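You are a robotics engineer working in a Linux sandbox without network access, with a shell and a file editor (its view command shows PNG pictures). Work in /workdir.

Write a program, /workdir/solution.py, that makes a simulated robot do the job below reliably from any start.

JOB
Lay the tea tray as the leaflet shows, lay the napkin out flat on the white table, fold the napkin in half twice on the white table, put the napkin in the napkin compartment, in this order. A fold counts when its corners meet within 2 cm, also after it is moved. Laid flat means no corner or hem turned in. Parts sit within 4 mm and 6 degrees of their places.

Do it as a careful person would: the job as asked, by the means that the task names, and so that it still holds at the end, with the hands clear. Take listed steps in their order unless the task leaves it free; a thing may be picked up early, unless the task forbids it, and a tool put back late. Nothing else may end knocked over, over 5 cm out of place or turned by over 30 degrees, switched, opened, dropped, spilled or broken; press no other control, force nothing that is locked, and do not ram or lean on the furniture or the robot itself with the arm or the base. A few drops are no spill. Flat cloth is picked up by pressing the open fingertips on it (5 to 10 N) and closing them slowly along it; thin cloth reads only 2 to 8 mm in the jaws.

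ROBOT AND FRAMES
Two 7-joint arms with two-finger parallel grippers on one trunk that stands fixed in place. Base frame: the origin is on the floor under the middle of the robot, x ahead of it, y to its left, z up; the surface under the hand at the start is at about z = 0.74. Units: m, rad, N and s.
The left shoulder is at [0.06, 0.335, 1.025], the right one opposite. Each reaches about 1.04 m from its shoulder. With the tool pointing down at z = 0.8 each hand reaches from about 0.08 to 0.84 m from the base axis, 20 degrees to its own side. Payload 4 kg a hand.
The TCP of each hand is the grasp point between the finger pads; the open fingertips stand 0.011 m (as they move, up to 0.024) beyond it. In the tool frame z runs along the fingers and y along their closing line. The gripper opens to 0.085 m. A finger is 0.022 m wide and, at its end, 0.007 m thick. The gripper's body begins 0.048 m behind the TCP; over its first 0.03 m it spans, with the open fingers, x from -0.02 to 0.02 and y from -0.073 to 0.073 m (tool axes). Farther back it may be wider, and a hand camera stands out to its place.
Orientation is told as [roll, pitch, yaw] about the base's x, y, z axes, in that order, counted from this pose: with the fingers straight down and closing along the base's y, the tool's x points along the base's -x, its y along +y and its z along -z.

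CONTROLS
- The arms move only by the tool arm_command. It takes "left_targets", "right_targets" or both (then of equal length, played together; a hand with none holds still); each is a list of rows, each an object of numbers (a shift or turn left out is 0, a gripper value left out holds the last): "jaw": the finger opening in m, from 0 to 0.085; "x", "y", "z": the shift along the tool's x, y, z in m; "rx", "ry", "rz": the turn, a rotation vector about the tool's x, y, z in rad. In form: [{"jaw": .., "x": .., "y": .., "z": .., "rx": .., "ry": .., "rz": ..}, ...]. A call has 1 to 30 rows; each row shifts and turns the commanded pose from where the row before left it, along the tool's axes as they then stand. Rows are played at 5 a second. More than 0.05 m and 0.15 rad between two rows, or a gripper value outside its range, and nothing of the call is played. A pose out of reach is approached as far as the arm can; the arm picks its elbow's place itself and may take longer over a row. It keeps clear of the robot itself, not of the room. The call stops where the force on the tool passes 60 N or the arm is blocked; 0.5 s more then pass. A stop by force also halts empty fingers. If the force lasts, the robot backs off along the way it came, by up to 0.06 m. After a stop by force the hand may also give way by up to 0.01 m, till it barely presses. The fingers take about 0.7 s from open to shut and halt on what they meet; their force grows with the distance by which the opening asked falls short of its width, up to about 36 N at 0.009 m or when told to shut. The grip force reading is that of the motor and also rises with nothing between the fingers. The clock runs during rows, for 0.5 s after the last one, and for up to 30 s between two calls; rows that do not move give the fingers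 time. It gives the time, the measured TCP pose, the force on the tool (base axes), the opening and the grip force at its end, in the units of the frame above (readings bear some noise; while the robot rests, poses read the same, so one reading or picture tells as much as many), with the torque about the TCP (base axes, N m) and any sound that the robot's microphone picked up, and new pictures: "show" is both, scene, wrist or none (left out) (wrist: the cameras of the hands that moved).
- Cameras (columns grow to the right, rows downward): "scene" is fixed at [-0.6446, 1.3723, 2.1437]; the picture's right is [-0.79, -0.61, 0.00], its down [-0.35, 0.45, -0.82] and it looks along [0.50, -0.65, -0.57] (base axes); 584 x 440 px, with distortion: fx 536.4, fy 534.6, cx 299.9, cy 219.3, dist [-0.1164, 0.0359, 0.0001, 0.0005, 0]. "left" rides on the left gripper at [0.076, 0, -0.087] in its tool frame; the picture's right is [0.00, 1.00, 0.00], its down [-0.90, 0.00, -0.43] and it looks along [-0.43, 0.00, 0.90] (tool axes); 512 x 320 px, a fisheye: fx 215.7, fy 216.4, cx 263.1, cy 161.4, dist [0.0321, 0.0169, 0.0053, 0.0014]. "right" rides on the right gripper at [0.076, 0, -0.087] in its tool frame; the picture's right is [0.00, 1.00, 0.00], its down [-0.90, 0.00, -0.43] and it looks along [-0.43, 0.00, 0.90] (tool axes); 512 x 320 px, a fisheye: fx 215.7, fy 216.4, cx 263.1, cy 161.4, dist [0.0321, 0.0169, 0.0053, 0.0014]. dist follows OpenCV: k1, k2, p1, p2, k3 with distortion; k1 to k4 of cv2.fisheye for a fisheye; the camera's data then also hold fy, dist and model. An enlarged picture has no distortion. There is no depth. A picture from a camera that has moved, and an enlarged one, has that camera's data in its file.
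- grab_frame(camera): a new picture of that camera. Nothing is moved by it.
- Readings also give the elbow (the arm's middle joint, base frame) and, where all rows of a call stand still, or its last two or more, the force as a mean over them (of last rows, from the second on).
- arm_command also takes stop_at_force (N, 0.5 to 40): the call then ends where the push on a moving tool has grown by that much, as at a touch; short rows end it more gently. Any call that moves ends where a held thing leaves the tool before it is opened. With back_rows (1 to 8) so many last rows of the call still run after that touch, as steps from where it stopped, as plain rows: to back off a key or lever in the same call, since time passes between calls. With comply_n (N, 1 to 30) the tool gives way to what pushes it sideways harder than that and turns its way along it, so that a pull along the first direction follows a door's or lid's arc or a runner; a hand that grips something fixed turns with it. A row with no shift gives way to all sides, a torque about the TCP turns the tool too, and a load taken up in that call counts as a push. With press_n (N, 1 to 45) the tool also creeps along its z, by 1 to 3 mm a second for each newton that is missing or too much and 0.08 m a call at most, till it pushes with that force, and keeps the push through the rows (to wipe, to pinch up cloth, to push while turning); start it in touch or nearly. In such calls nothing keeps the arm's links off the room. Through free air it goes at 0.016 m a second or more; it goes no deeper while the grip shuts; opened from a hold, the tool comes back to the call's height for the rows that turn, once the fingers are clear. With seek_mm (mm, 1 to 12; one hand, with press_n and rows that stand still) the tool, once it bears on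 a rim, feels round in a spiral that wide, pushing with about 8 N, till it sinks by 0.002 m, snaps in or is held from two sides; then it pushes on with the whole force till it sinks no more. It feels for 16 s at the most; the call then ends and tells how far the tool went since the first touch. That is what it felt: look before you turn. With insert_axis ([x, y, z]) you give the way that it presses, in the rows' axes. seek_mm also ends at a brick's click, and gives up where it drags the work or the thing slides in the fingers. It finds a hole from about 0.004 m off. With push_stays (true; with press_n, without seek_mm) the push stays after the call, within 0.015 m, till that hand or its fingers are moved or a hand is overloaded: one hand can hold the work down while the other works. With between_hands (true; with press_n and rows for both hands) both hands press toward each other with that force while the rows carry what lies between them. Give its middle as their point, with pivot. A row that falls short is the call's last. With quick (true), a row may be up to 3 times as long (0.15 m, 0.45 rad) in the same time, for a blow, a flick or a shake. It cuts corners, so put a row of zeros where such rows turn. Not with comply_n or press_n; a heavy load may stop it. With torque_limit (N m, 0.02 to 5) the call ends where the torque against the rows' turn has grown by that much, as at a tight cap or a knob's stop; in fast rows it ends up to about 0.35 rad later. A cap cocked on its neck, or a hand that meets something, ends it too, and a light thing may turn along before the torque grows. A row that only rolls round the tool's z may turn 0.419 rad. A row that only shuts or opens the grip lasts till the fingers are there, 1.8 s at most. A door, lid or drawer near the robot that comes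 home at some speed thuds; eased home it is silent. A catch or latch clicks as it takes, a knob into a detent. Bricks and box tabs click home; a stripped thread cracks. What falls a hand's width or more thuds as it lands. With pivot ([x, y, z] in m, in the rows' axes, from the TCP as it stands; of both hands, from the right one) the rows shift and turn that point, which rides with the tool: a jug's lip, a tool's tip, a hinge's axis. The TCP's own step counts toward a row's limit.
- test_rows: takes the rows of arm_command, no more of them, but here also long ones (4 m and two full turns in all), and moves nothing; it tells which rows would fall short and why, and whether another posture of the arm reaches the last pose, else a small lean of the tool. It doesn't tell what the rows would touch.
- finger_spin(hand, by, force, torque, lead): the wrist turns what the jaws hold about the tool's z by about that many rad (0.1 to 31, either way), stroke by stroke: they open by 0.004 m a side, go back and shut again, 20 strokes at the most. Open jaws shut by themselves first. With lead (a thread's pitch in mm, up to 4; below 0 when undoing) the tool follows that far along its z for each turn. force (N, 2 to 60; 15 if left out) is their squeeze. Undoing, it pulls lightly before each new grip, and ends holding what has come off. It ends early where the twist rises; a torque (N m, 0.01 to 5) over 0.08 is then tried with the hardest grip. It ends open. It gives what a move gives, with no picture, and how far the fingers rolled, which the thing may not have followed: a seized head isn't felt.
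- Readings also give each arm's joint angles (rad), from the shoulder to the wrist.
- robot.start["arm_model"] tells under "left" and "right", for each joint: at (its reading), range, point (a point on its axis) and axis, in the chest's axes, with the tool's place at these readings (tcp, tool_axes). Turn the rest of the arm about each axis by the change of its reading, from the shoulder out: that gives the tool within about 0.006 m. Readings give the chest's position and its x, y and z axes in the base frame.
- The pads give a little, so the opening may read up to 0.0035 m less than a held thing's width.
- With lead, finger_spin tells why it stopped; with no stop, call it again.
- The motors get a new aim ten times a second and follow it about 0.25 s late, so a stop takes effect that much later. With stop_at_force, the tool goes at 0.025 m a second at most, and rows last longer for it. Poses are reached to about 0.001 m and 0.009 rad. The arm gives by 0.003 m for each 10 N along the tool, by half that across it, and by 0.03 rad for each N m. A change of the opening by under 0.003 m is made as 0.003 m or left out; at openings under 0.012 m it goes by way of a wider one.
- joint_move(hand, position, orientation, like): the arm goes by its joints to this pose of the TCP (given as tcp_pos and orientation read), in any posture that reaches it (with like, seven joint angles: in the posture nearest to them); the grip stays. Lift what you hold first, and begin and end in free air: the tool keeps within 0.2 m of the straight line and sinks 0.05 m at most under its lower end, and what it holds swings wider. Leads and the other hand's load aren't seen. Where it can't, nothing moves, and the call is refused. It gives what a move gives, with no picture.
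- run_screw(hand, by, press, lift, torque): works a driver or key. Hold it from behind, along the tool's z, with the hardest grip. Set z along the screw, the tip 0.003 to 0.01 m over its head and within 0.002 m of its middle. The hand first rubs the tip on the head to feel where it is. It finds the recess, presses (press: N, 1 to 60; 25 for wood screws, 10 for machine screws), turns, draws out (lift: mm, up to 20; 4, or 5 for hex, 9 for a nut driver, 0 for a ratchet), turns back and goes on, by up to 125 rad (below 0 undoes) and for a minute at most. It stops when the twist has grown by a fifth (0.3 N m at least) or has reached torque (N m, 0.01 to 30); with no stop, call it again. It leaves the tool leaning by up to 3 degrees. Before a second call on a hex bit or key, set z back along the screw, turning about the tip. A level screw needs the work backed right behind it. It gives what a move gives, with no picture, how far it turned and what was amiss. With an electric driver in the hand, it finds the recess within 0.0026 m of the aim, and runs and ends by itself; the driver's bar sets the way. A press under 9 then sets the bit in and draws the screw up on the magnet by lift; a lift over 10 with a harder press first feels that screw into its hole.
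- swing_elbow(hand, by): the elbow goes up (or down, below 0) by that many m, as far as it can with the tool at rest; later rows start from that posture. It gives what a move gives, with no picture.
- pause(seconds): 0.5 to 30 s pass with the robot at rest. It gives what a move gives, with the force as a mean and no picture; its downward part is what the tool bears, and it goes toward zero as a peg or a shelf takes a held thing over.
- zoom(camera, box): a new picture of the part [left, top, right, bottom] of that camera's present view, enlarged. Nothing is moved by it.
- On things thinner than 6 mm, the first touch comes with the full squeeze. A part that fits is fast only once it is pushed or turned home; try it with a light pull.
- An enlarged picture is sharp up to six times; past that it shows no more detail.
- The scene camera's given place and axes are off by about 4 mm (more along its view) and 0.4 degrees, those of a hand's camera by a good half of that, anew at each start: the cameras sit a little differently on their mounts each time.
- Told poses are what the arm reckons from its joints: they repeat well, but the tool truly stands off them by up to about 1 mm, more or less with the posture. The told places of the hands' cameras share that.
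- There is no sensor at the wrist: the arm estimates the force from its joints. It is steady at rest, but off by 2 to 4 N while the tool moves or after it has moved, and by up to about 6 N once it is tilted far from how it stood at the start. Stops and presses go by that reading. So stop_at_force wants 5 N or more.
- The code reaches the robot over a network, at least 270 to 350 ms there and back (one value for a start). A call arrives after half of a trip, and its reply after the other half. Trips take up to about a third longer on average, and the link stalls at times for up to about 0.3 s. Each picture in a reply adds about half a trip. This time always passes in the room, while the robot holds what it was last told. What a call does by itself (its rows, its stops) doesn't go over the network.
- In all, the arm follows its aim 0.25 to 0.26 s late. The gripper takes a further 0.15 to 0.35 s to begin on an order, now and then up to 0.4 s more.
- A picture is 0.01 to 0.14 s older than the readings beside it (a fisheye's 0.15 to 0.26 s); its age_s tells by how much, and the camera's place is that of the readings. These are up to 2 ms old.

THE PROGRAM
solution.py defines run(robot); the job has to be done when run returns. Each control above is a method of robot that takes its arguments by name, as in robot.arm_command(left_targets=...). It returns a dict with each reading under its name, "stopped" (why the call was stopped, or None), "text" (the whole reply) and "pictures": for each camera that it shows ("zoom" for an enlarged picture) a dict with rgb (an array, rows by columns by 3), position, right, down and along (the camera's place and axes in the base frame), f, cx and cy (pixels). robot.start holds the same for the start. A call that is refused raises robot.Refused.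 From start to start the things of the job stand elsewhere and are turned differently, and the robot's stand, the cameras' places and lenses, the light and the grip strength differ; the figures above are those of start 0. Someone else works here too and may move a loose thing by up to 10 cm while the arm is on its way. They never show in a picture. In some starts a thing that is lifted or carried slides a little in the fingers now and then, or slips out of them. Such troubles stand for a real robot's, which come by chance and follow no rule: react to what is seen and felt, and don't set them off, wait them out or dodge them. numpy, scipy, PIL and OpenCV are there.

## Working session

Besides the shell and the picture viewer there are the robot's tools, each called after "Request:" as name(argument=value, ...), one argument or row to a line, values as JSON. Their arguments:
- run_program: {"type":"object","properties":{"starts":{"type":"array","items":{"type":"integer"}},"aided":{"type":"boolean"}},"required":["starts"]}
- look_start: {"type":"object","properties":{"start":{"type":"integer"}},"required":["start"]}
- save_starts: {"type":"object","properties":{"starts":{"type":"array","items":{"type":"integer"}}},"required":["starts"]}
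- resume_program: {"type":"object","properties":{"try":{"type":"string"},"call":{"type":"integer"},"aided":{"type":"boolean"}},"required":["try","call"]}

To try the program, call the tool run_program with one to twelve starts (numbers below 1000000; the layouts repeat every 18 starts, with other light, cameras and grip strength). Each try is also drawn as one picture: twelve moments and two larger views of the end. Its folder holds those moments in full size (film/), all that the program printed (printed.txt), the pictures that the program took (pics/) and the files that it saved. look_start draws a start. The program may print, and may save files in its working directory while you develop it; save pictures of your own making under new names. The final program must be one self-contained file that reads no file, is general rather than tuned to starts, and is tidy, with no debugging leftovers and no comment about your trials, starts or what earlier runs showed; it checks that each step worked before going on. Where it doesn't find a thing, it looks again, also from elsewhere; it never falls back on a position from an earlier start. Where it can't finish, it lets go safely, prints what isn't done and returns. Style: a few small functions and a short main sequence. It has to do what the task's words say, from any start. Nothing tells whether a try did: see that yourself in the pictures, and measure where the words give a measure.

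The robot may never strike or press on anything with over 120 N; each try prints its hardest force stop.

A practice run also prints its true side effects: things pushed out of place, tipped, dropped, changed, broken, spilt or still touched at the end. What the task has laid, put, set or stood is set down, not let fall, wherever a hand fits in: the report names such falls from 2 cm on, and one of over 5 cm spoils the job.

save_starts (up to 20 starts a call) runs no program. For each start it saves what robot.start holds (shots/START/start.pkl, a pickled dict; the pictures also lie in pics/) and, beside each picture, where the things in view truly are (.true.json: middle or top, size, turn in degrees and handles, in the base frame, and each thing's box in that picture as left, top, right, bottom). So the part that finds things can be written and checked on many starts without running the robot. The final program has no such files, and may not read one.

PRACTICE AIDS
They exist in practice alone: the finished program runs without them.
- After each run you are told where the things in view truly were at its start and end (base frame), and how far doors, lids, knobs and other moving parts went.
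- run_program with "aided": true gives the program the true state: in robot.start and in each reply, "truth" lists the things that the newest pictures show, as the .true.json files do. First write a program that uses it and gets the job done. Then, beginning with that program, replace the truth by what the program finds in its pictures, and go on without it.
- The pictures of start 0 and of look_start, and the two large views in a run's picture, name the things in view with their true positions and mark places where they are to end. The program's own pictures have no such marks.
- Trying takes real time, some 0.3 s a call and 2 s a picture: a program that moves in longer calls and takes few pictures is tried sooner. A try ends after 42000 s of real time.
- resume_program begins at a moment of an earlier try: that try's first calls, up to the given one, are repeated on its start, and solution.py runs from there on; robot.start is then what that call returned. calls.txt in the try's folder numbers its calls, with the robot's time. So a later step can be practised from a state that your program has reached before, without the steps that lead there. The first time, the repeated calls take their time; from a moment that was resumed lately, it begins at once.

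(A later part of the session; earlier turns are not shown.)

```bash
cd /workdir; python3 sm.py 078 f | grep -v 'prepress\|pinched\|ELBOW\|The tray is\|FIRST END'
```

```text
== 162
   fold1 2.0 2.0 B-A [-12,13,5] C-D [-10,7,-1] D [-363,53,16]
   fold1 2.0 2.0 B-A [5,10,18] C-D [2,4,0] D [-315,47,1]
   V15 0.51 over 2 145 PAIRS [[5,10,18],[2,4,0]] top 18
   fold2 2.4 2.0 B-A [-2,5,-4] C-D [2,4,0] D [0,0,1]
   fold2 2.0 2.0 B-A [-4,-3,-8] C-D [2,4,0] D [0,5,1] A-D [5,-11,32] S 35
   let left 29.9 29.9 B-A [0,-2,-2] C-D [1,4,0] D [0,5,1] A-D [0,-1,3] S 7
   V16 0.26 over 6 3 SPREAD 7 x [0,0,1,0] y [-1,-3,4,0] z [4,2,1,1] top 17
   CHECK [2.6,1.3,1.1,3.7] 
   V17 0.25 over 2 3 SPREAD 9 x [-4,-1,2,3] y [-2,-2,5,0] z [-7,-9,-10,-13] top 14
   stow 3.2 84.8 B-A [3,-1,-2] C-D [-1,6,5] D [0,0,15] A-D [-8,1,4] S 9
   stow 2.7 9.2 B-A [3,-1,-1] C-D [0,5,7] D [61,-6,179] A-D [-7,1,4] S 9
   stow 2.7 9.2 B-A [2,0,-2] C-D [0,5,7] D [153,-334,182] A-D [-7,0,4] S 9
   stow 2.7 9.2 B-A [2,0,-1] C-D [0,5,7] D [199,-501,182] A-D [-7,0,4] S 9
   stow 3.2 9.2 B-A [2,0,-2] C-D [-1,5,6] D [103,-501,28] A-D [-7,0,4] S 8
   let left 29.9 0.0 B-A [5,1,-5] C-D [2,11,0] D [100,-493,7] A-D [-7,3,6] S 13
   V18 0.25 over -2 7 SPREAD 14 x [-5,0,4,2] y [-2,0,7,-4] z [12,7,7,7] top 35
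   DONE real 2438
   fold1 2.0 2.0 B-A [-19,12,-2] C-D [-12,19,-4] D [-294,66,23]
   fold1 2.0 2.0 B-A [3,7,2] C-D [6,10,0] D [-253,65,1]
   V33 0.50 over 1 143 PAIRS [[3,7,2],[7,10,0]] top 18
   fold2 2.4 2.0 B-A [0,4,-3] C-D [5,8,0] D [0,0,1]
   fold2 2.0 2.0 B-A [-1,-4,-7] C-D [4,9,1] D [-4,-2,1] A-D [12,-1,33] S 35
   let left 29.9 29.9 B-A [3,-3,-4] C-D [4,9,1] D [-4,-2,1] A-D [5,6,7] S 10
   V34 0.25 over 5 1 SPREAD 10 x [1,4,0,-4] y [2,-1,5,-4] z [8,4,2,1] top 20
   CHECK [3.6,0.5,2.6,4.0] 
   V35 0.26 over 6 2 SPREAD 19 x [-3,2,-2,3] y [2,0,4,-5] z [1,1,-5,-16] top 18
   stow 3.2 84.8 B-A [5,-2,-3] C-D [1,10,8] D [0,0,16] A-D [0,8,9] S 13
   stow 2.7 3.2 B-A [5,-1,-3] C-D [1,7,10] D [62,-6,180] A-D [0,6,10] S 12
   stow 2.7 3.2 B-A [5,-1,-3] C-D [1,7,10] D [153,-334,184] A-D [0,6,10] S 12
   stow 2.7 3.2 B-A [4,-1,-3] C-D [1,7,10] D [200,-499,183] A-D [0,6,10] S 12
   stow 3.2 3.6 B-A [5,-1,-3] C-D [1,8,9] D [103,-499,28] A-D [0,6,9] S 12
   let left 29.9 0.0 B-A [6,-1,-3] C-D [1,14,1] D [100,-490,7] A-D [0,11,6] S 14
   V36 0.26 over 5 3 SPREAD 14 x [-2,4,-1,-2] y [2,1,5,-9] z [14,10,8,7] top 19
   DONE real 4078
== 163
   fold1 2.0 2.0 B-A [-8,6,-1] C-D [-5,8,1] D [-308,17,16]
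   fold1 2.0 2.0 B-A [-2,6,8] C-D [3,5,3] D [-263,7,7]
   V31 0.51 over 2 146 PAIRS [[-2,6,8],[3,6,3]] top 20
   fold2 3.2 2.0 B-A [-5,3,-2] C-D [1,4,3] D [0,0,7]
   fold2 2.0 2.0 B-A [-5,-1,-5] C-D [2,5,4] D [-2,3,6] A-D [7,-10,29] S 31
   let left 29.9 29.9 B-A [-1,1,-1] C-D [1,4,2] D [-2,4,5] A-D [1,0,3] S 5
   V32 0.25 over 5 1 SPREAD 5 x [1,-1,1,-1] y [-1,0,3,-1] z [8,7,7,5] top 16
   CHECK [2.0,-0.7,3.8,1.5] 
   V33 0.25 over -0 1 SPREAD 10 x [-1,-1,0,3] y [-1,-1,4,-3] z [-2,-4,-4,-11] top 15
   stow 3.2 85.3 B-A [2,0,-1] C-D [2,9,8] D [0,0,14] A-D [-3,6,8] S 12
   stow 2.9 8.7 B-A [2,1,-1] C-D [3,7,9] D [61,-5,181] A-D [-3,4,8] S 12
   stow 2.9 8.7 B-A [2,0,-1] C-D [3,8,10] D [152,-277,183] A-D [-3,5,9] S 13
   stow 2.9 8.7 B-A [2,1,-1] C-D [3,8,9] D [198,-414,183] A-D [-3,5,8] S 12
   stow 3.2 8.7 B-A [2,0,-1] C-D [3,8,10] D [100,-413,27] A-D [-4,5,9] S 13
   let left 29.9 0.0 B-A [3,2,-1] C-D [-2,6,2] D [102,-399,10] A-D [-7,1,4] S 8
   V34 0.23 over -13 8 SPREAD 8 x [-4,-1,1,3] y [-1,1,4,-2] z [14,12,12,10] top 32
   DONE real 3892
== 164
   fold1 2.0 2.0 B-A [-5,-4,3] C-D [-5,-7,-6] D [-352,44,21]
   fold1 2.0 2.0 B-A [3,-3,10] C-D [-4,-3,1] D [-303,32,1]
   V33 0.50 over 2 142 PAIRS [[3,-3,11],[-5,-3,1]] top 17
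   fold2 2.3 2.0 B-A [8,-5,6] C-D [-10,-8,0] D [0,0,1]
   fold2 2.0 2.3 B-A [9,1,4] C-D [-7,-6,1] D [-5,0,1] A-D [1,-9,30] S 37
   let left 30.0 30.0 B-A [13,9,-1] C-D [-8,-7,1] D [-7,0,1] A-D [-3,1,6] S 25
   V34 0.26 over 4 7 SPREAD 25 x [-3,10,-8,0] y [0,9,-8,-1] z [7,6,2,1] top 20
   CHECK [8.7,2.2,4.3,10.6] 
   V35 0.25 over 0 7 SPREAD 24 x [-3,8,-5,1] y [0,10,-8,-1] z [2,3,-7,-6] top 19
   stow 3.6 85.1 B-A [13,9,4] C-D [-6,-4,-2] D [0,0,17] A-D [-2,4,5] S 26
   stow 2.6 8.9 B-A [13,8,5] C-D [-6,-4,-3] D [60,-6,183] A-D [-2,3,6] S 27
   stow 2.6 8.9 B-A [13,8,5] C-D [-6,-4,-3] D [153,-311,184] A-D [-2,2,6] S 26
   stow 2.6 8.9 B-A [14,8,5] C-D [-6,-4,-3] D [199,-464,185] A-D [-2,2,6] S 27
   stow 3.3 8.9 B-A [14,8,5] C-D [-6,-4,-3] D [103,-464,31] A-D [-2,3,6] S 27
   let left 30.0 0.0 B-A [16,13,3] C-D [-6,-6,1] D [104,-448,7] A-D [-6,-1,4] S 25
   V36 0.24 over -1 8 SPREAD 25 x [-5,10,-6,0] y [-2,11,-7,-1] z [10,14,8,7] top 36
   DONE real 4292
== 165
   fold1 2.0 2.0 B-A [0,-7,3] C-D [-5,-11,-4] D [-296,5,19]
   fold1 2.0 2.0 B-A [2,-5,2] C-D [-6,-9,1] D [-257,-2,1]
   V24 0.51 over 3 147 PAIRS [[3,-6,2],[-6,-9,1]] top 17
   fold2 2.0 2.0 B-A [1,-5,6] C-D [-5,-10,1] D [0,0,1]
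   fold2 2.0 2.0 B-A [4,2,3] C-D [-2,-5,3] D [2,8,1] A-D [-4,-17,31] S 37
   let left 30.0 30.0 B-A [9,7,5] C-D [-3,-5,0] D [0,6,1] A-D [-10,-6,2] S 12
   V25 0.26 over 8 5 SPREAD 12 x [-7,3,1,4] y [-4,4,-3,3] z [3,8,1,1] top 20
   CHECK [6.6,4.7,1.5,6.5] 
   V26 0.26 over 8 3 SPREAD 19 x [-7,1,1,6] y [-6,5,-3,4] z [1,7,-2,-9] top 19
   stow 3.2 85.3 B-A [11,8,4] C-D [-4,-2,0] D [0,0,22] A-D [-13,-3,1] S 14
   stow 2.8 3.2 B-A [11,7,5] C-D [-4,-2,0] D [60,-8,188] A-D [-12,-3,1] S 14
   stow 2.8 3.2 B-A [11,7,6] C-D [-4,-1,-1] D [149,-255,191] A-D [-13,-3,0] S 14
   stow 2.8 3.2 B-A [11,7,6] C-D [-4,-2,-1] D [193,-377,191] A-D [-12,-4,0] S 14
   stow 3.2 3.2 B-A [10,5,7] C-D [-2,-2,-1] D [93,-376,34] A-D [-11,-3,0] S 13
   let left 30.0 0.0 B-A [7,7,8] C-D [2,-2,3] D [91,-363,7] A-D [-8,-6,3] S 13
   V27 0.23 over -8 4 SPREAD 13 x [-6,1,4,1] y [-5,3,-1,1] z [9,16,8,7] top 31
   DONE real 3373
== 166
   fold1 2.0 2.0 B-A [-16,-6,6] C-D [-17,-15,3] D [-366,47,16]
   fold1 2.0 2.0 B-A [3,-6,17] C-D [0,-15,9] D [-321,37,3]
   V17 0.51 over 3 145 PAIRS [[3,-6,17],[0,-15,8]] top 19
   fold2 2.0 2.0 B-A [12,-6,8] C-D [-4,-18,8] D [0,0,4]
   fold2 2.0 2.0 B-A [13,5,1] C-D [0,-11,3] D [-7,-2,2] A-D [10,-12,28] S 38
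   let left 30.0 30.0 B-A [11,12,-3] C-D [0,-11,2] D [-7,-2,3] A-D [1,-9,3] S 19
   V18 0.26 over 4 5 SPREAD 19 x [-2,9,-3,-3] y [-5,7,-7,4] z [6,3,5,3] top 24
   CHECK [2.8,2.5,1.1,5.1] 
   V19 0.25 over 6 4 SPREAD 18 x [-3,8,-4,-1] y [-5,7,-7,4] z [-1,-2,-2,-11] top 24
   stow 2.7 85.3 B-A [13,10,6] C-D [-2,-5,-3] D [0,0,17] A-D [-3,-3,0] S 19
   stow 2.7 3.2 B-A [13,8,7] C-D [-2,-5,-4] D [61,-5,181] A-D [-2,-3,-1] S 19
   stow 2.7 3.2 B-A [13,9,7] C-D [-2,-4,-4] D [152,-309,185] A-D [-2,-3,-1] S 19
   stow 2.7 3.2 B-A [13,8,7] C-D [-2,-5,-3] D [198,-461,183] A-D [-2,-3,0] S 19
   stow 2.7 3.5 B-A [13,9,7] C-D [-2,-4,-4] D [101,-461,29] A-D [-2,-3,-1] S 19
   let left 30.0 0.0 B-A [11,13,0] C-D [-1,-4,0] D [100,-453,10] A-D [1,-3,1] S 19
   V20 0.25 over -3 6 SPREAD 19 x [-2,9,-4,-3] y [-3,9,-5,-1] z [11,11,10,10] top 30
   DONE real 2373
== 167
== 168
   fold1 2.0 2.0 B-A [-4,6,-1] C-D [-22,4,1] D [-352,-5,17]
   fold1 2.0 2.0 B-A [-1,3,10] C-D [4,0,9] D [-309,-16,1]
   V18 0.50 over 4 140 PAIRS [[-1,3,10],[3,0,8]] top 18
   fold2 2.0 2.0 B-A [0,1,-1] C-D [2,-1,9] D [0,0,1]
   fold2 2.0 2.5 B-A [-1,-1,-3] C-D [3,-1,10] D [-2,1,1] A-D [6,-13,30] S 33
   let left 30.0 30.5 B-A [2,0,-2] C-D [2,-1,6] D [-2,2,1] A-D [2,-4,9] S 10
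   V19 0.25 over 4 -0 SPREAD 10 x [0,2,0,-2] y [-2,-2,1,2] z [10,8,7,1] top 12
   CHECK [2.4,0.9,2.4,2.0] 
   V20 0.25 over 4 -0 SPREAD 16 x [-2,1,-1,1] y [-1,-1,1,1] z [5,2,1,-11] top 12
   stow 3.1 85.1 B-A [3,0,-2] C-D [2,2,2] D [0,0,20] A-D [0,1,3] S 4
   stow 2.8 3.6 B-A [3,-1,-2] C-D [1,2,2] D [61,-7,190] A-D [0,1,3] S 4
   stow 2.8 3.6 B-A [3,0,-2] C-D [2,1,2] D [153,-277,190] A-D [1,0,3] S 4
   stow 2.8 3.6 B-A [3,0,-2] C-D [2,1,2] D [200,-412,192] A-D [1,0,3] S 4
   stow 3.1 3.6 B-A [3,-1,-2] C-D [1,2,3] D [101,-412,35] A-D [0,1,4] S 4
   let left 30.0 0.0 B-A [3,0,-5] C-D [1,1,3] D [101,-398,7] A-D [0,0,12] S 12
   V21 0.25 over 2 3 SPREAD 11 x [-1,3,-1,-2] y [0,-1,1,-1] z [18,13,10,7] top 28
   DONE real 2782
== 169
   fold1 2.1 2.1 B-A [-20,-7,1] C-D [-13,1,-6] D [-367,-10,22]
   fold1 2.1 2.1 B-A [-3,-7,14] C-D [1,-3,6] D [-324,-15,1]
   V11 0.51 over 3 142 PAIRS [[-2,-7,14],[-1,-4,7]] top 19
   fold2 2.1 2.1 B-A [2,-7,10] C-D [-1,-5,7] D [0,0,1]
   fold2 2.1 2.3 B-A [6,4,8] C-D [0,-2,7] D [-2,0,1] A-D [1,-16,25] S 36
   let left 29.9 30.4 B-A [11,11,0] C-D [0,-2,3] D [-3,0,1] A-D [-6,-10,4] S 16
   V12 0.25 over 2 2 SPREAD 16 x [-6,5,0,0] y [-7,4,1,3] z [5,5,4,1] top 15
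   CHECK [0.4,0.3,1.9,6.0] 
   STOPPED stopped in row 2 (left hand): the held thing left the tool; the commanded pose is now the measured one
   V13 0.24 over -0 -0 SPREAD 22 x [-8,1,-2,10] y [-7,5,1,2] z [-7,-4,-7,-16] top 14
   stow 3.2 85.1 B-A [11,10,6] C-D [-3,-1,0] D [0,0,17] A-D [-10,-7,-2] S 16
   stow 3.2 2.8 B-A [12,9,7] C-D [-3,0,0] D [61,-7,186] A-D [-11,-6,-3] S 17
   stow 3.2 2.8 B-A [12,8,8] C-D [-2,0,1] D [156,-274,186] A-D [-10,-5,-3] S 16
   stow 3.2 2.8 B-A [11,8,8] C-D [-2,-1,0] D [204,-407,186] A-D [-10,-6,-3] S 16
   stow 3.2 2.8 B-A [11,9,7] C-D [-2,0,0] D [105,-407,29] A-D [-10,-6,-2] S 16
   let left 30.4 0.0 B-A [11,12,-3] C-D [-2,0,2] D [109,-392,7] A-D [-11,-8,5] S 17
   V14 0.24 over -4 2 SPREAD 16 x [-8,3,1,3] y [-6,5,1,1] z [11,9,9,7] top 32
   DONE real 1975
   fold1 2.1 2.1 B-A [-13,-2,5] C-D [-14,-3,-2] D [-366,-3,17]
   fold1 2.1 2.1 B-A [1,-2,19] C-D [1,-4,11] D [-318,-14,1]
   V31 0.50 over 1 141 PAIRS [[1,-2,19],[0,-4,12]] top 19
   fold2 2.3 2.1 B-A [5,-4,5] C-D [-1,-5,12] D [0,0,1]
   fold2 2.3 2.1 B-A [6,0,2] C-D [-1,-4,7] D [-2,-2,1] A-D [2,-10,31] S 35
   let left 30.4 29.9 B-A [13,6,-3] C-D [-1,-3,2] D [-4,-2,1] A-D [-1,2,4] S 17
   V32 0.25 over 3 3 SPREAD 17 x [-4,10,-4,-3] y [0,6,-5,-2] z [5,2,3,1] top 20
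   CHECK [1.9,1.4,9.1,4.7] 
   STOPPED stopped in row 2 (left hand): the held thing left the tool; the commanded pose is now the measured one
   V33 0.25 over 5 4 SPREAD 16 x [-5,7,-3,1] y [-1,7,-5,-2] z [0,-1,-2,-10] top 21
   stow 3.2 85.1 B-A [13,7,3] C-D [-4,0,0] D [0,0,16] A-D [-6,4,6] S 18
   stow 2.8 3.2 B-A [13,6,4] C-D [-3,-1,0] D [60,-5,180] A-D [-5,3,6] S 18
   stow 2.8 3.2 B-A [13,6,4] C-D [-3,-1,0] D [153,-271,183] A-D [-5,2,6] S 17
   stow 2.8 3.2 B-A [14,6,4] C-D [-3,-1,0] D [199,-405,182] A-D [-6,3,6] S 18
   stow 3.2 3.2 B-A [14,6,5] C-D [-4,-1,1] D [102,-405,27] A-D [-6,3,6] S 19
   let left 29.9 0.0 B-A [13,8,-2] C-D [-2,1,0] D [101,-394,7] A-D [-3,6,3] S 18
   V34 0.25 over 5 5 SPREAD 18 x [-4,9,-3,0] y [1,9,-4,-5] z [10,9,7,7] top 29
   DONE real 3955
== 170
   fold1 2.0 2.0 B-A [-9,0,-2] C-D [-6,6,-5] D [-290,85,20]
   fold1 2.0 2.0 B-A [-3,-1,10] C-D [0,7,4] D [-251,77,1]
   V22 0.50 over -0 141 PAIRS [[-3,-1,10],[-1,7,4]] top 19
   fold2 2.4 2.0 B-A [1,-2,4] C-D [-3,5,3] D [0,0,1]
   fold2 2.4 2.4 B-A [4,-1,-1] C-D [-3,4,4] D [0,1,0] A-D [-2,-8,31] S 32
   let left 30.4 30.4 B-A [10,0,-5] C-D [-3,5,4] D [-1,1,1] A-D [-5,7,12] S 15
   V23 0.24 over 6 -3 SPREAD 15 x [-4,6,-2,1] y [2,2,0,-5] z [13,8,5,1] top 20
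   CHECK [3.8,2.0,9.7,3.0] 
   V24 0.24 over 6 -6 SPREAD 14 x [-5,3,-1,2] y [2,-1,2,-3] z [10,6,4,-1] top 21
   stow 4.3 85.3 B-A [8,-6,-5] C-D [-3,4,6] D [0,0,19] A-D [-7,6,8] S 12
   stow 3.6 10.8 B-A [7,-4,-6] C-D [-3,3,5] D [61,-6,186] A-D [-7,4,8] S 11
   stow 3.6 10.8 B-A [7,-5,-6] C-D [-3,3,5] D [150,-343,190] A-D [-7,5,8] S 12
   stow 3.6 10.8 B-A [8,-5,-6] C-D [-2,3,5] D [192,-511,189] A-D [-7,5,8] S 12
   stow 4.1 10.8 B-A [8,-6,-6] C-D [-2,3,6] D [98,-510,34] A-D [-7,5,8] S 12
   let left 29.5 0.0 B-A [8,-8,0] C-D [-2,5,3] D [99,-495,7] A-D [-7,5,6] S 11
   V25 0.24 over 4 -1 SPREAD 11 x [-5,3,0,2] y [3,-5,3,-1] z [13,13,10,7] top 31
   DONE real 2751
== 173
   fold1 2.0 2.0 B-A [-2,-5,0] C-D [-10,-10,-1] D [-374,137,22]
   fold1 2.0 2.0 B-A [1,-3,7] C-D [-3,-8,7] D [-310,124,1]
   V20 0.51 over 3 144 PAIRS [[1,-3,7],[-3,-8,7]] top 18
   fold2 2.0 2.0 B-A [3,-5,5] C-D [-3,-8,8] D [0,0,1]
   fold2 2.0 2.5 B-A [5,1,3] C-D [-2,-8,8] D [0,7,1] A-D [2,-18,30] S 38
   let left 30.0 30.5 B-A [10,8,3] C-D [-4,-6,4] D [0,6,1] A-D [-6,-9,3] S 13
   V21 0.26 over 6 4 SPREAD 13 x [-5,6,-3,2] y [-5,3,-2,4] z [4,7,5,1] top 16
   CHECK [1.7,1.5,1.2,5.5] 
   V22 0.25 over 3 2 SPREAD 16 x [-4,3,-3,5] y [-6,4,-2,5] z [-6,-1,-5,-13] top 16
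   stow 3.1 84.8 B-A [10,8,5] C-D [-4,-1,0] D [0,0,17] A-D [-10,-4,0] S 14
   stow 2.8 7.6 B-A [10,7,7] C-D [-4,-2,0] D [60,-5,184] A-D [-9,-4,-1] S 14
   stow 2.8 7.6 B-A [11,8,6] C-D [-4,-2,0] D [154,-373,187] A-D [-10,-5,-1] S 15
   stow 2.8 7.6 B-A [10,7,7] C-D [-4,-2,0] D [201,-558,185] A-D [-9,-4,-1] S 14
   stow 3.1 7.6 B-A [11,7,6] C-D [-5,-1,-1] D [106,-557,32] A-D [-10,-4,-1] S 14
   let left 30.0 0.0 B-A [10,11,3] C-D [-4,-2,1] D [108,-542,7] A-D [-10,-8,0] S 15
   V23 0.24 over -1 1 SPREAD 15 x [-7,4,-1,4] y [-6,5,0,2] z [7,11,8,7] top 30
   DONE real 2967
== 175
   STOPPED stopped in row 1 (right hand): the held thing left the tool; the commanded pose is now the measured one
   PRINT Folding and stowing the napkin: the right hand has no proper hold of the napkin
   fold1 1.9 1.9 B-A [-14,4,5] C-D [-7,-6,-2] D [-359,50,20]
   fold1 1.9 1.9 B-A [5,1,10] C-D [2,-5,6] D [-307,39,2]
   V35 0.50 over 3 137 PAIRS [[5,1,11],[1,-5,7]] top 18
   fold2 2.4 1.9 B-A [2,-1,2] C-D [0,-6,6] D [0,0,2]
   fold2 2.4 2.4 B-A [3,0,0] C-D [1,-6,6] D [-1,2,2] A-D [8,-11,31] S 35
   let left 30.5 30.5 B-A [7,4,-4] C-D [1,-5,3] D [-2,1,1] A-D [4,2,4] S 15
   V36 0.25 over 6 1 SPREAD 15 x [0,7,-3,-4] y [1,5,-6,-1] z [5,1,4,1] top 26
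   CHECK [6.2,2.1,11.7,3.5] 
   STOPPED stopped in row 2 (left hand): the held thing left the tool; the commanded pose is now the measured one
   V37 0.25 over 5 4 SPREAD 14 x [-2,6,-1,-2] y [0,7,-5,-1] z [0,-3,-5,-9] top 28
   stow 3.2 85.3 B-A [8,3,0] C-D [1,-3,-1] D [0,0,17] A-D [1,4,5] S 14
   stow 2.7 3.5 B-A [8,4,1] C-D [1,-3,-3] D [61,-7,183] A-D [1,2,5] S 15
   stow 3.2 3.5 B-A [8,4,1] C-D [2,-2,-3] D [150,-307,184] A-D [2,3,5] S 15
   stow 3.2 3.5 B-A [8,4,0] C-D [2,-2,-2] D [195,-459,184] A-D [2,3,6] S 14
   stow 3.2 4.1 B-A [8,4,1] C-D [2,-3,-3] D [97,-459,30] A-D [2,2,5] S 15
   let left 30.0 0.0 B-A [8,3,-6] C-D [1,-2,1] D [97,-448,8] A-D [3,5,5] S 14
   V38 0.24 over -1 3 SPREAD 14 x [-1,7,-3,-4] y [2,6,-5,-3] z [12,7,9,8] top 37
   DONE real 4075
== 176
```

```bash
cd /workdir && python3 sm.py 078 s; grep -h ELBOW runs/078*/log.txt | sort | head -3
```

```text
== 162 v0:.22 U p1.5 p2.0 p1.5 v5:.79 L[1,0] p2.0/2.4 g8,2,2,3 v6:.94 B g9,2,1,1 v7:.95 L[-1,-0] p2.0/2.0 g8,4,3,1 v8:.99 L[-1,0] p2.0/2.4 g9,3,3,2 v9:.99 B g8,4,3,2 <FLAT 1676> FOLD_ONCE FOLD_TWICE STOW <DONE 2438> {PRINT The tray is laid and the folded napkin lies in its com} <FIRST END 2451> v20:.25 U p2.0 p2.0 p0.0 p2.0 v27:.84 L[1,-0] p1.5/2.0 g3,-4,6,2 <FLAT 3197> FOLD_ONCE FOLD_TWICE STOW <DONE 4078>
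== 163 {the teacup cover is not where it was} v0:.24 U p2.0 p0.3 p1.7 p3.5 p1.7 p2.9 p0.3 p2.3 v12:.39 U p6.1 p4.3 p6.1 p7.2 p0.0 p2.9 p1.7 v23:.78 L[1,-0.1] p2.0/2.0 g2,6,-2,-3 v24:.90 L[-1,-0.1] p2.0/2.0 g3,6,0,-0 v25:.97 L[0.1,1] p2.3/2.0 g1,4,1,-0 <FLAT 3037> FOLD_ONCE FOLD_TWICE STOW <DONE 3892> {PRINT The tray is laid and the folded napkin lies in its com} <FIRST END 3906>
== 164 v0:.23 U p3.6 p2.0 p0.3 p2.0 p1.7 p0.0 p0.0 p0.0 {the right hand could not take a corner} v13:.36 U p2.0 p2.0 p4.3 p0.0 p1.7 g19,1,19,3 v21:.89 B v21:.89 B g4,-3,19,3 v22:.94 B g4,-4,21,3 v23:.96 L[-0.1,1] p2.0/2.0 g3,0,12,22 v24:.94 L[-0,1] p2.0/2.0 g21,1,1,8 v25:1.00 B g8,2,1,8 v26:1.00 B g7,2,1,8 v27:.99 L[0,1] p2.0/2.0 g8,2,4,2 <FLAT 3464> FOLD_ONCE FOLD_TWICE STOW <DONE 4292> {PRINT The tray is laid and the folded napkin lies in its com} <FIRST END 4304>
== 165 v0:.22 U p2.4 p2.8 p0.0 p2.8 p0.4 p2.4 v8:.40 U p2.0 p3.2 p1.5 v13:.69 L[-0.1,-1] p2.4/2.0 g-2,2,4,15 v14:.93 B g-2,2,4,15 v15:.92 L[-1,0] p6.9/2.4 g0,1,4,6 v16:.91 L[-0,1] p2.0/2.0 g4,2,9,4 v17:.98 B g3,2,7,4 v18:.99 L[0,1] p2.4/2.0 g4,1,-1,2 <FLAT 2556> FOLD_ONCE FOLD_TWICE STOW <DONE 3373> {PRINT The tray is laid and the folded napkin lies in its com} <FIRST END 3387>
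== 166 {the sugar pot lid has been moved} v0:.25 U p2.0 p1.5 p2.5 p2.0 p0.8 p2.0 g4,-6,11,2 v10:.92 B g4,-6,11,1 v11:.93 L[0.1,1] p2.5/2.0 g2,6,-3,4 <FLAT 1609> FOLD_ONCE FOLD_TWICE STOW <DONE 2373> {PRINT The tray is laid and the folded napkin lies in its com} <FIRST END 2386> v22:.26 U p2.0 p1.3 p2.7 p1.3 {the right hand has no proper hold of the napkin} v29:.30 U p2.0 p2.5 p3.5 p2.7 p7.3 p1.5 v38:.53 L[0.2,1] p2.7/2.0 <TIME UP>
== 167 {the coaster has been moved} v0:.20 U p8.0 p3.2 p1.9 p1.9 p3.2 {the held thing left the tool; the commanded pose is now the } p0.8 p2.9 p2.9 {the left hand could not take a corner} v12:.25 U p3.5 p9.6 p2.9 p1.9 p2.9 p0.0 p2.4 v23:.45 U p7.7 p9.6 p1.6 p2.9 p1.6 g2,2,10,3 v32:.93 B {the napkin is out of a hand's reach} g2,2,10,3 v33:.93 L[0.1,1] p2.9/2.4 g4,-2,12,7 v34:.93 L[0.1,1] p1.9/1.9 <TIME UP>
== 168 v0:.20 U p2.5 p2.0 p0.0 p2.0 p2.8 p0.0 p2.8 p2.0 v11:.78 L[1,-0.2] p2.0/2.0 g0,-3,6,5 v12:.95 L[-0.1,1] p2.0/2.0 g4,1,-1,3 <FLAT 1917> FOLD_ONCE FOLD_TWICE STOW <DONE 2782> {PRINT The tray is laid and the folded napkin lies in its com} <FIRST END 2797> v23:.26 U p2.0 p2.0 p1.1 p2.5 v30:.48 U p2.8 p2.0 p0.0 p2.5 <TIME UP>
== 169 {the sugar pot lid is not where it was} v0:.25 U p2.3 p2.1 p1.6 v5:.85 L[0.2,1] p2.1/2.3 g0,7,4,4 <FLAT 1144> FOLD_ONCE FOLD_TWICE STOW {the held thing left the tool; the commanded pose is now the } <DONE 1975> {PRINT The tray is laid and the folded napkin lies in its com} <FIRST END 1987> v16:.24 U p2.1 p0.0 p1.6 p2.8 p1.6 v24:.85 L[-0.1,1] p2.1/2.3 g-0,4,5,1 v25:.98 L[0.1,1] p2.1/2.1 g2,2,3,1 <FLAT 3039> FOLD_ONCE FOLD_TWICE STOW {the held thing left the tool; the commanded pose is now the } <DONE 3955>
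== 170 v0:.19 U p2.4 p2.8 p0.8 p1.5 p0.0 p1.5 p2.4 v11:.46 U p2.4 p1.5 p1.5 v16:.84 L[1,-0.1] p2.0/2.0 g0,-1,3,1 <FLAT 1990> FOLD_ONCE FOLD_TWICE STOW <DONE 2751> {PRINT The tray is laid and the folded napkin lies in its com} <FIRST END 2766> v27:.24 U p2.4 p2.0 p2.4 p2.0 p2.0 v37:.86 L[-0,1] p2.0/2.0 g1,2,11,1 v38:.92 B <TIME UP>
== 173 v0:.24 U p2.0 p2.5 p1.7 v5:.44 U p2.0 p3.1 p2.8 p1.7 v11:.61 L[-0.2,-1] p1.7/2.5 g3,26,2,3 v12:.93 B g3,21,2,1 v13:.94 B g4,6,3,2 v14:.94 L[-1,-0] p2.0/2.0 g1,2,3,2 <FLAT 2092> FOLD_ONCE FOLD_TWICE STOW <DONE 2967> {PRINT The tray is laid and the folded napkin lies in its com} <FIRST END 2978> v25:.25 U p1.1 p2.0 p1.7 p2.0 p2.5 v35:.48 L[-0.1,-1] p2.5/10.9 <TIME UP>
== 175 v0:.23 U p3.5 p1.6 p1.6 p7.6 p1.9 v9:.82 L[0,-1] p1.9/1.9 g5,6,11,-0 v10:.98 B g3,6,5,-2 <FLAT 1598> FOLD_ONCE {the held thing left the tool; the commanded pose is now the } {the right hand has no proper hold of the napkin} v16:.51 L[0.8,-0.6] p1.9/0.8 {the right hand has no proper hold of the napkin} v17:.42 U p1.6 p4.1 p2.4 p0.0 p1.6 p2.7 p1.9 v28:.84 L[1,-0.1] p1.6/1.9 g4,-2,8,3 v29:.95 L[0.1,1] p1.9/1.9 g4,5,1,7 <FLAT 3281> FOLD_ONCE FOLD_TWICE STOW {the held thing left the tool; the commanded pose is now the } <DONE 4075> {PRINT The tray is laid and the folded napkin lies in its com} <FIRST END 4087>
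== 176 {the coaster is not where it was} v0:.26 U p1.9 p1.9 p1.1 p3.0 p1.1 p2.2 v8:.42 U p3.3 p7.0 p3.0 p1.9 p3.3 p3.3 p1.5 v19:.81 L[1,-0.3] p1.9/1.9 g18,-0,17,2 v20:.96 B v20:.96 B g14,-0,5,1 v21:.97 B g14,-1,5,2 v22:.97 L[-1,-0] p1.9/1.9 g14,5,4,1 v23:.96 L[-1,0] p9.2/1.9 g14,-2,6,2 v24:.91 B g13,-2,8,2 v25:.91 L[-1,-0] p9.6/1.9 g13,3,2,2 v26:.97 L[-1,0] p10.0/1.9 g13,3,2,2 v27:.98 B g15,3,2,2 v28:.98 L[-1,0] p2.2/1.9 g14,4,2,2 v29:.98 L[-0.1,-1] p1.9/1.9 <TIME UP>
```

```bash
cd /workdir && ls && wc -l src/*.py && cat mk.sh
```

```text
__pycache__
jaw.py
kin.py
ld.py
lg.sh
lg2.sh
lib.py
meas.py
mk.sh
mk1.py
mock.py
mont.py
pics
runs
seq.py
shots
show.sh
sm.py
solution.py
src
src_ctx10
src_ctx11
src_ctx12
src_ctx13
src_ctx4
src_ctx5
src_ctx6
src_ctx7
src_ctx8
src_ctx9
start0
tmp
tools_mont.py
   178 src/base.py
    76 src/base0.py
   450 src/cloth.py
   378 src/core.py
   131 src/dev.py
    29 src/e1.py
    18 src/e10.py
    17 src/e11.py
    17 src/e12.py
    13 src/e13.py
     9 src/e14.py
    20 src/e15.py
    13 src/e16.py
    20 src/e17.py
    29 src/e2.py
    24 src/e3.py
    28 src/e4.py
    38 src/e5.py
    27 src/e6.py
    18 src/e7.py
    19 src/e8.py
    13 src/e9.py
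    12 src/f1.py
    26 src/f2.py
    30 src/f3.py
    22 src/f4.py
    28 src/f5.py
    16 src/f6.py
   182 src/fold.py
    38 src/g1.py
    14 src/g2.py
    11 src/g3.py
    27 src/g4.py
    12 src/g5.py
    17 src/h1.py
   142 src/hooks.py
    39 src/k1.py
    36 src/k2.py
    31 src/k3.py
     6 src/k4.py
    17 src/m1.py
    40 src/m2.py
    25 src/m3.py
    17 src/m4.py
    15 src/m5.py
    28 src/m6.py
    27 src/m7.py
    46 src/main.py
    23 src/s1.py
    24 src/t1.py
    15 src/t2.py
     6 src/t3.py
   305 src/tray.py
     7 src/ys.py
  2849 total
#!/bin/bash
cd /workdir; rm -rf tmp/var; mkdir -p tmp/var; chmod 777 tmp/var
cat $(for f in core "$@"; do echo src/$f.py; done) > solution.py; python3 -m py_compile solution.py; date
```

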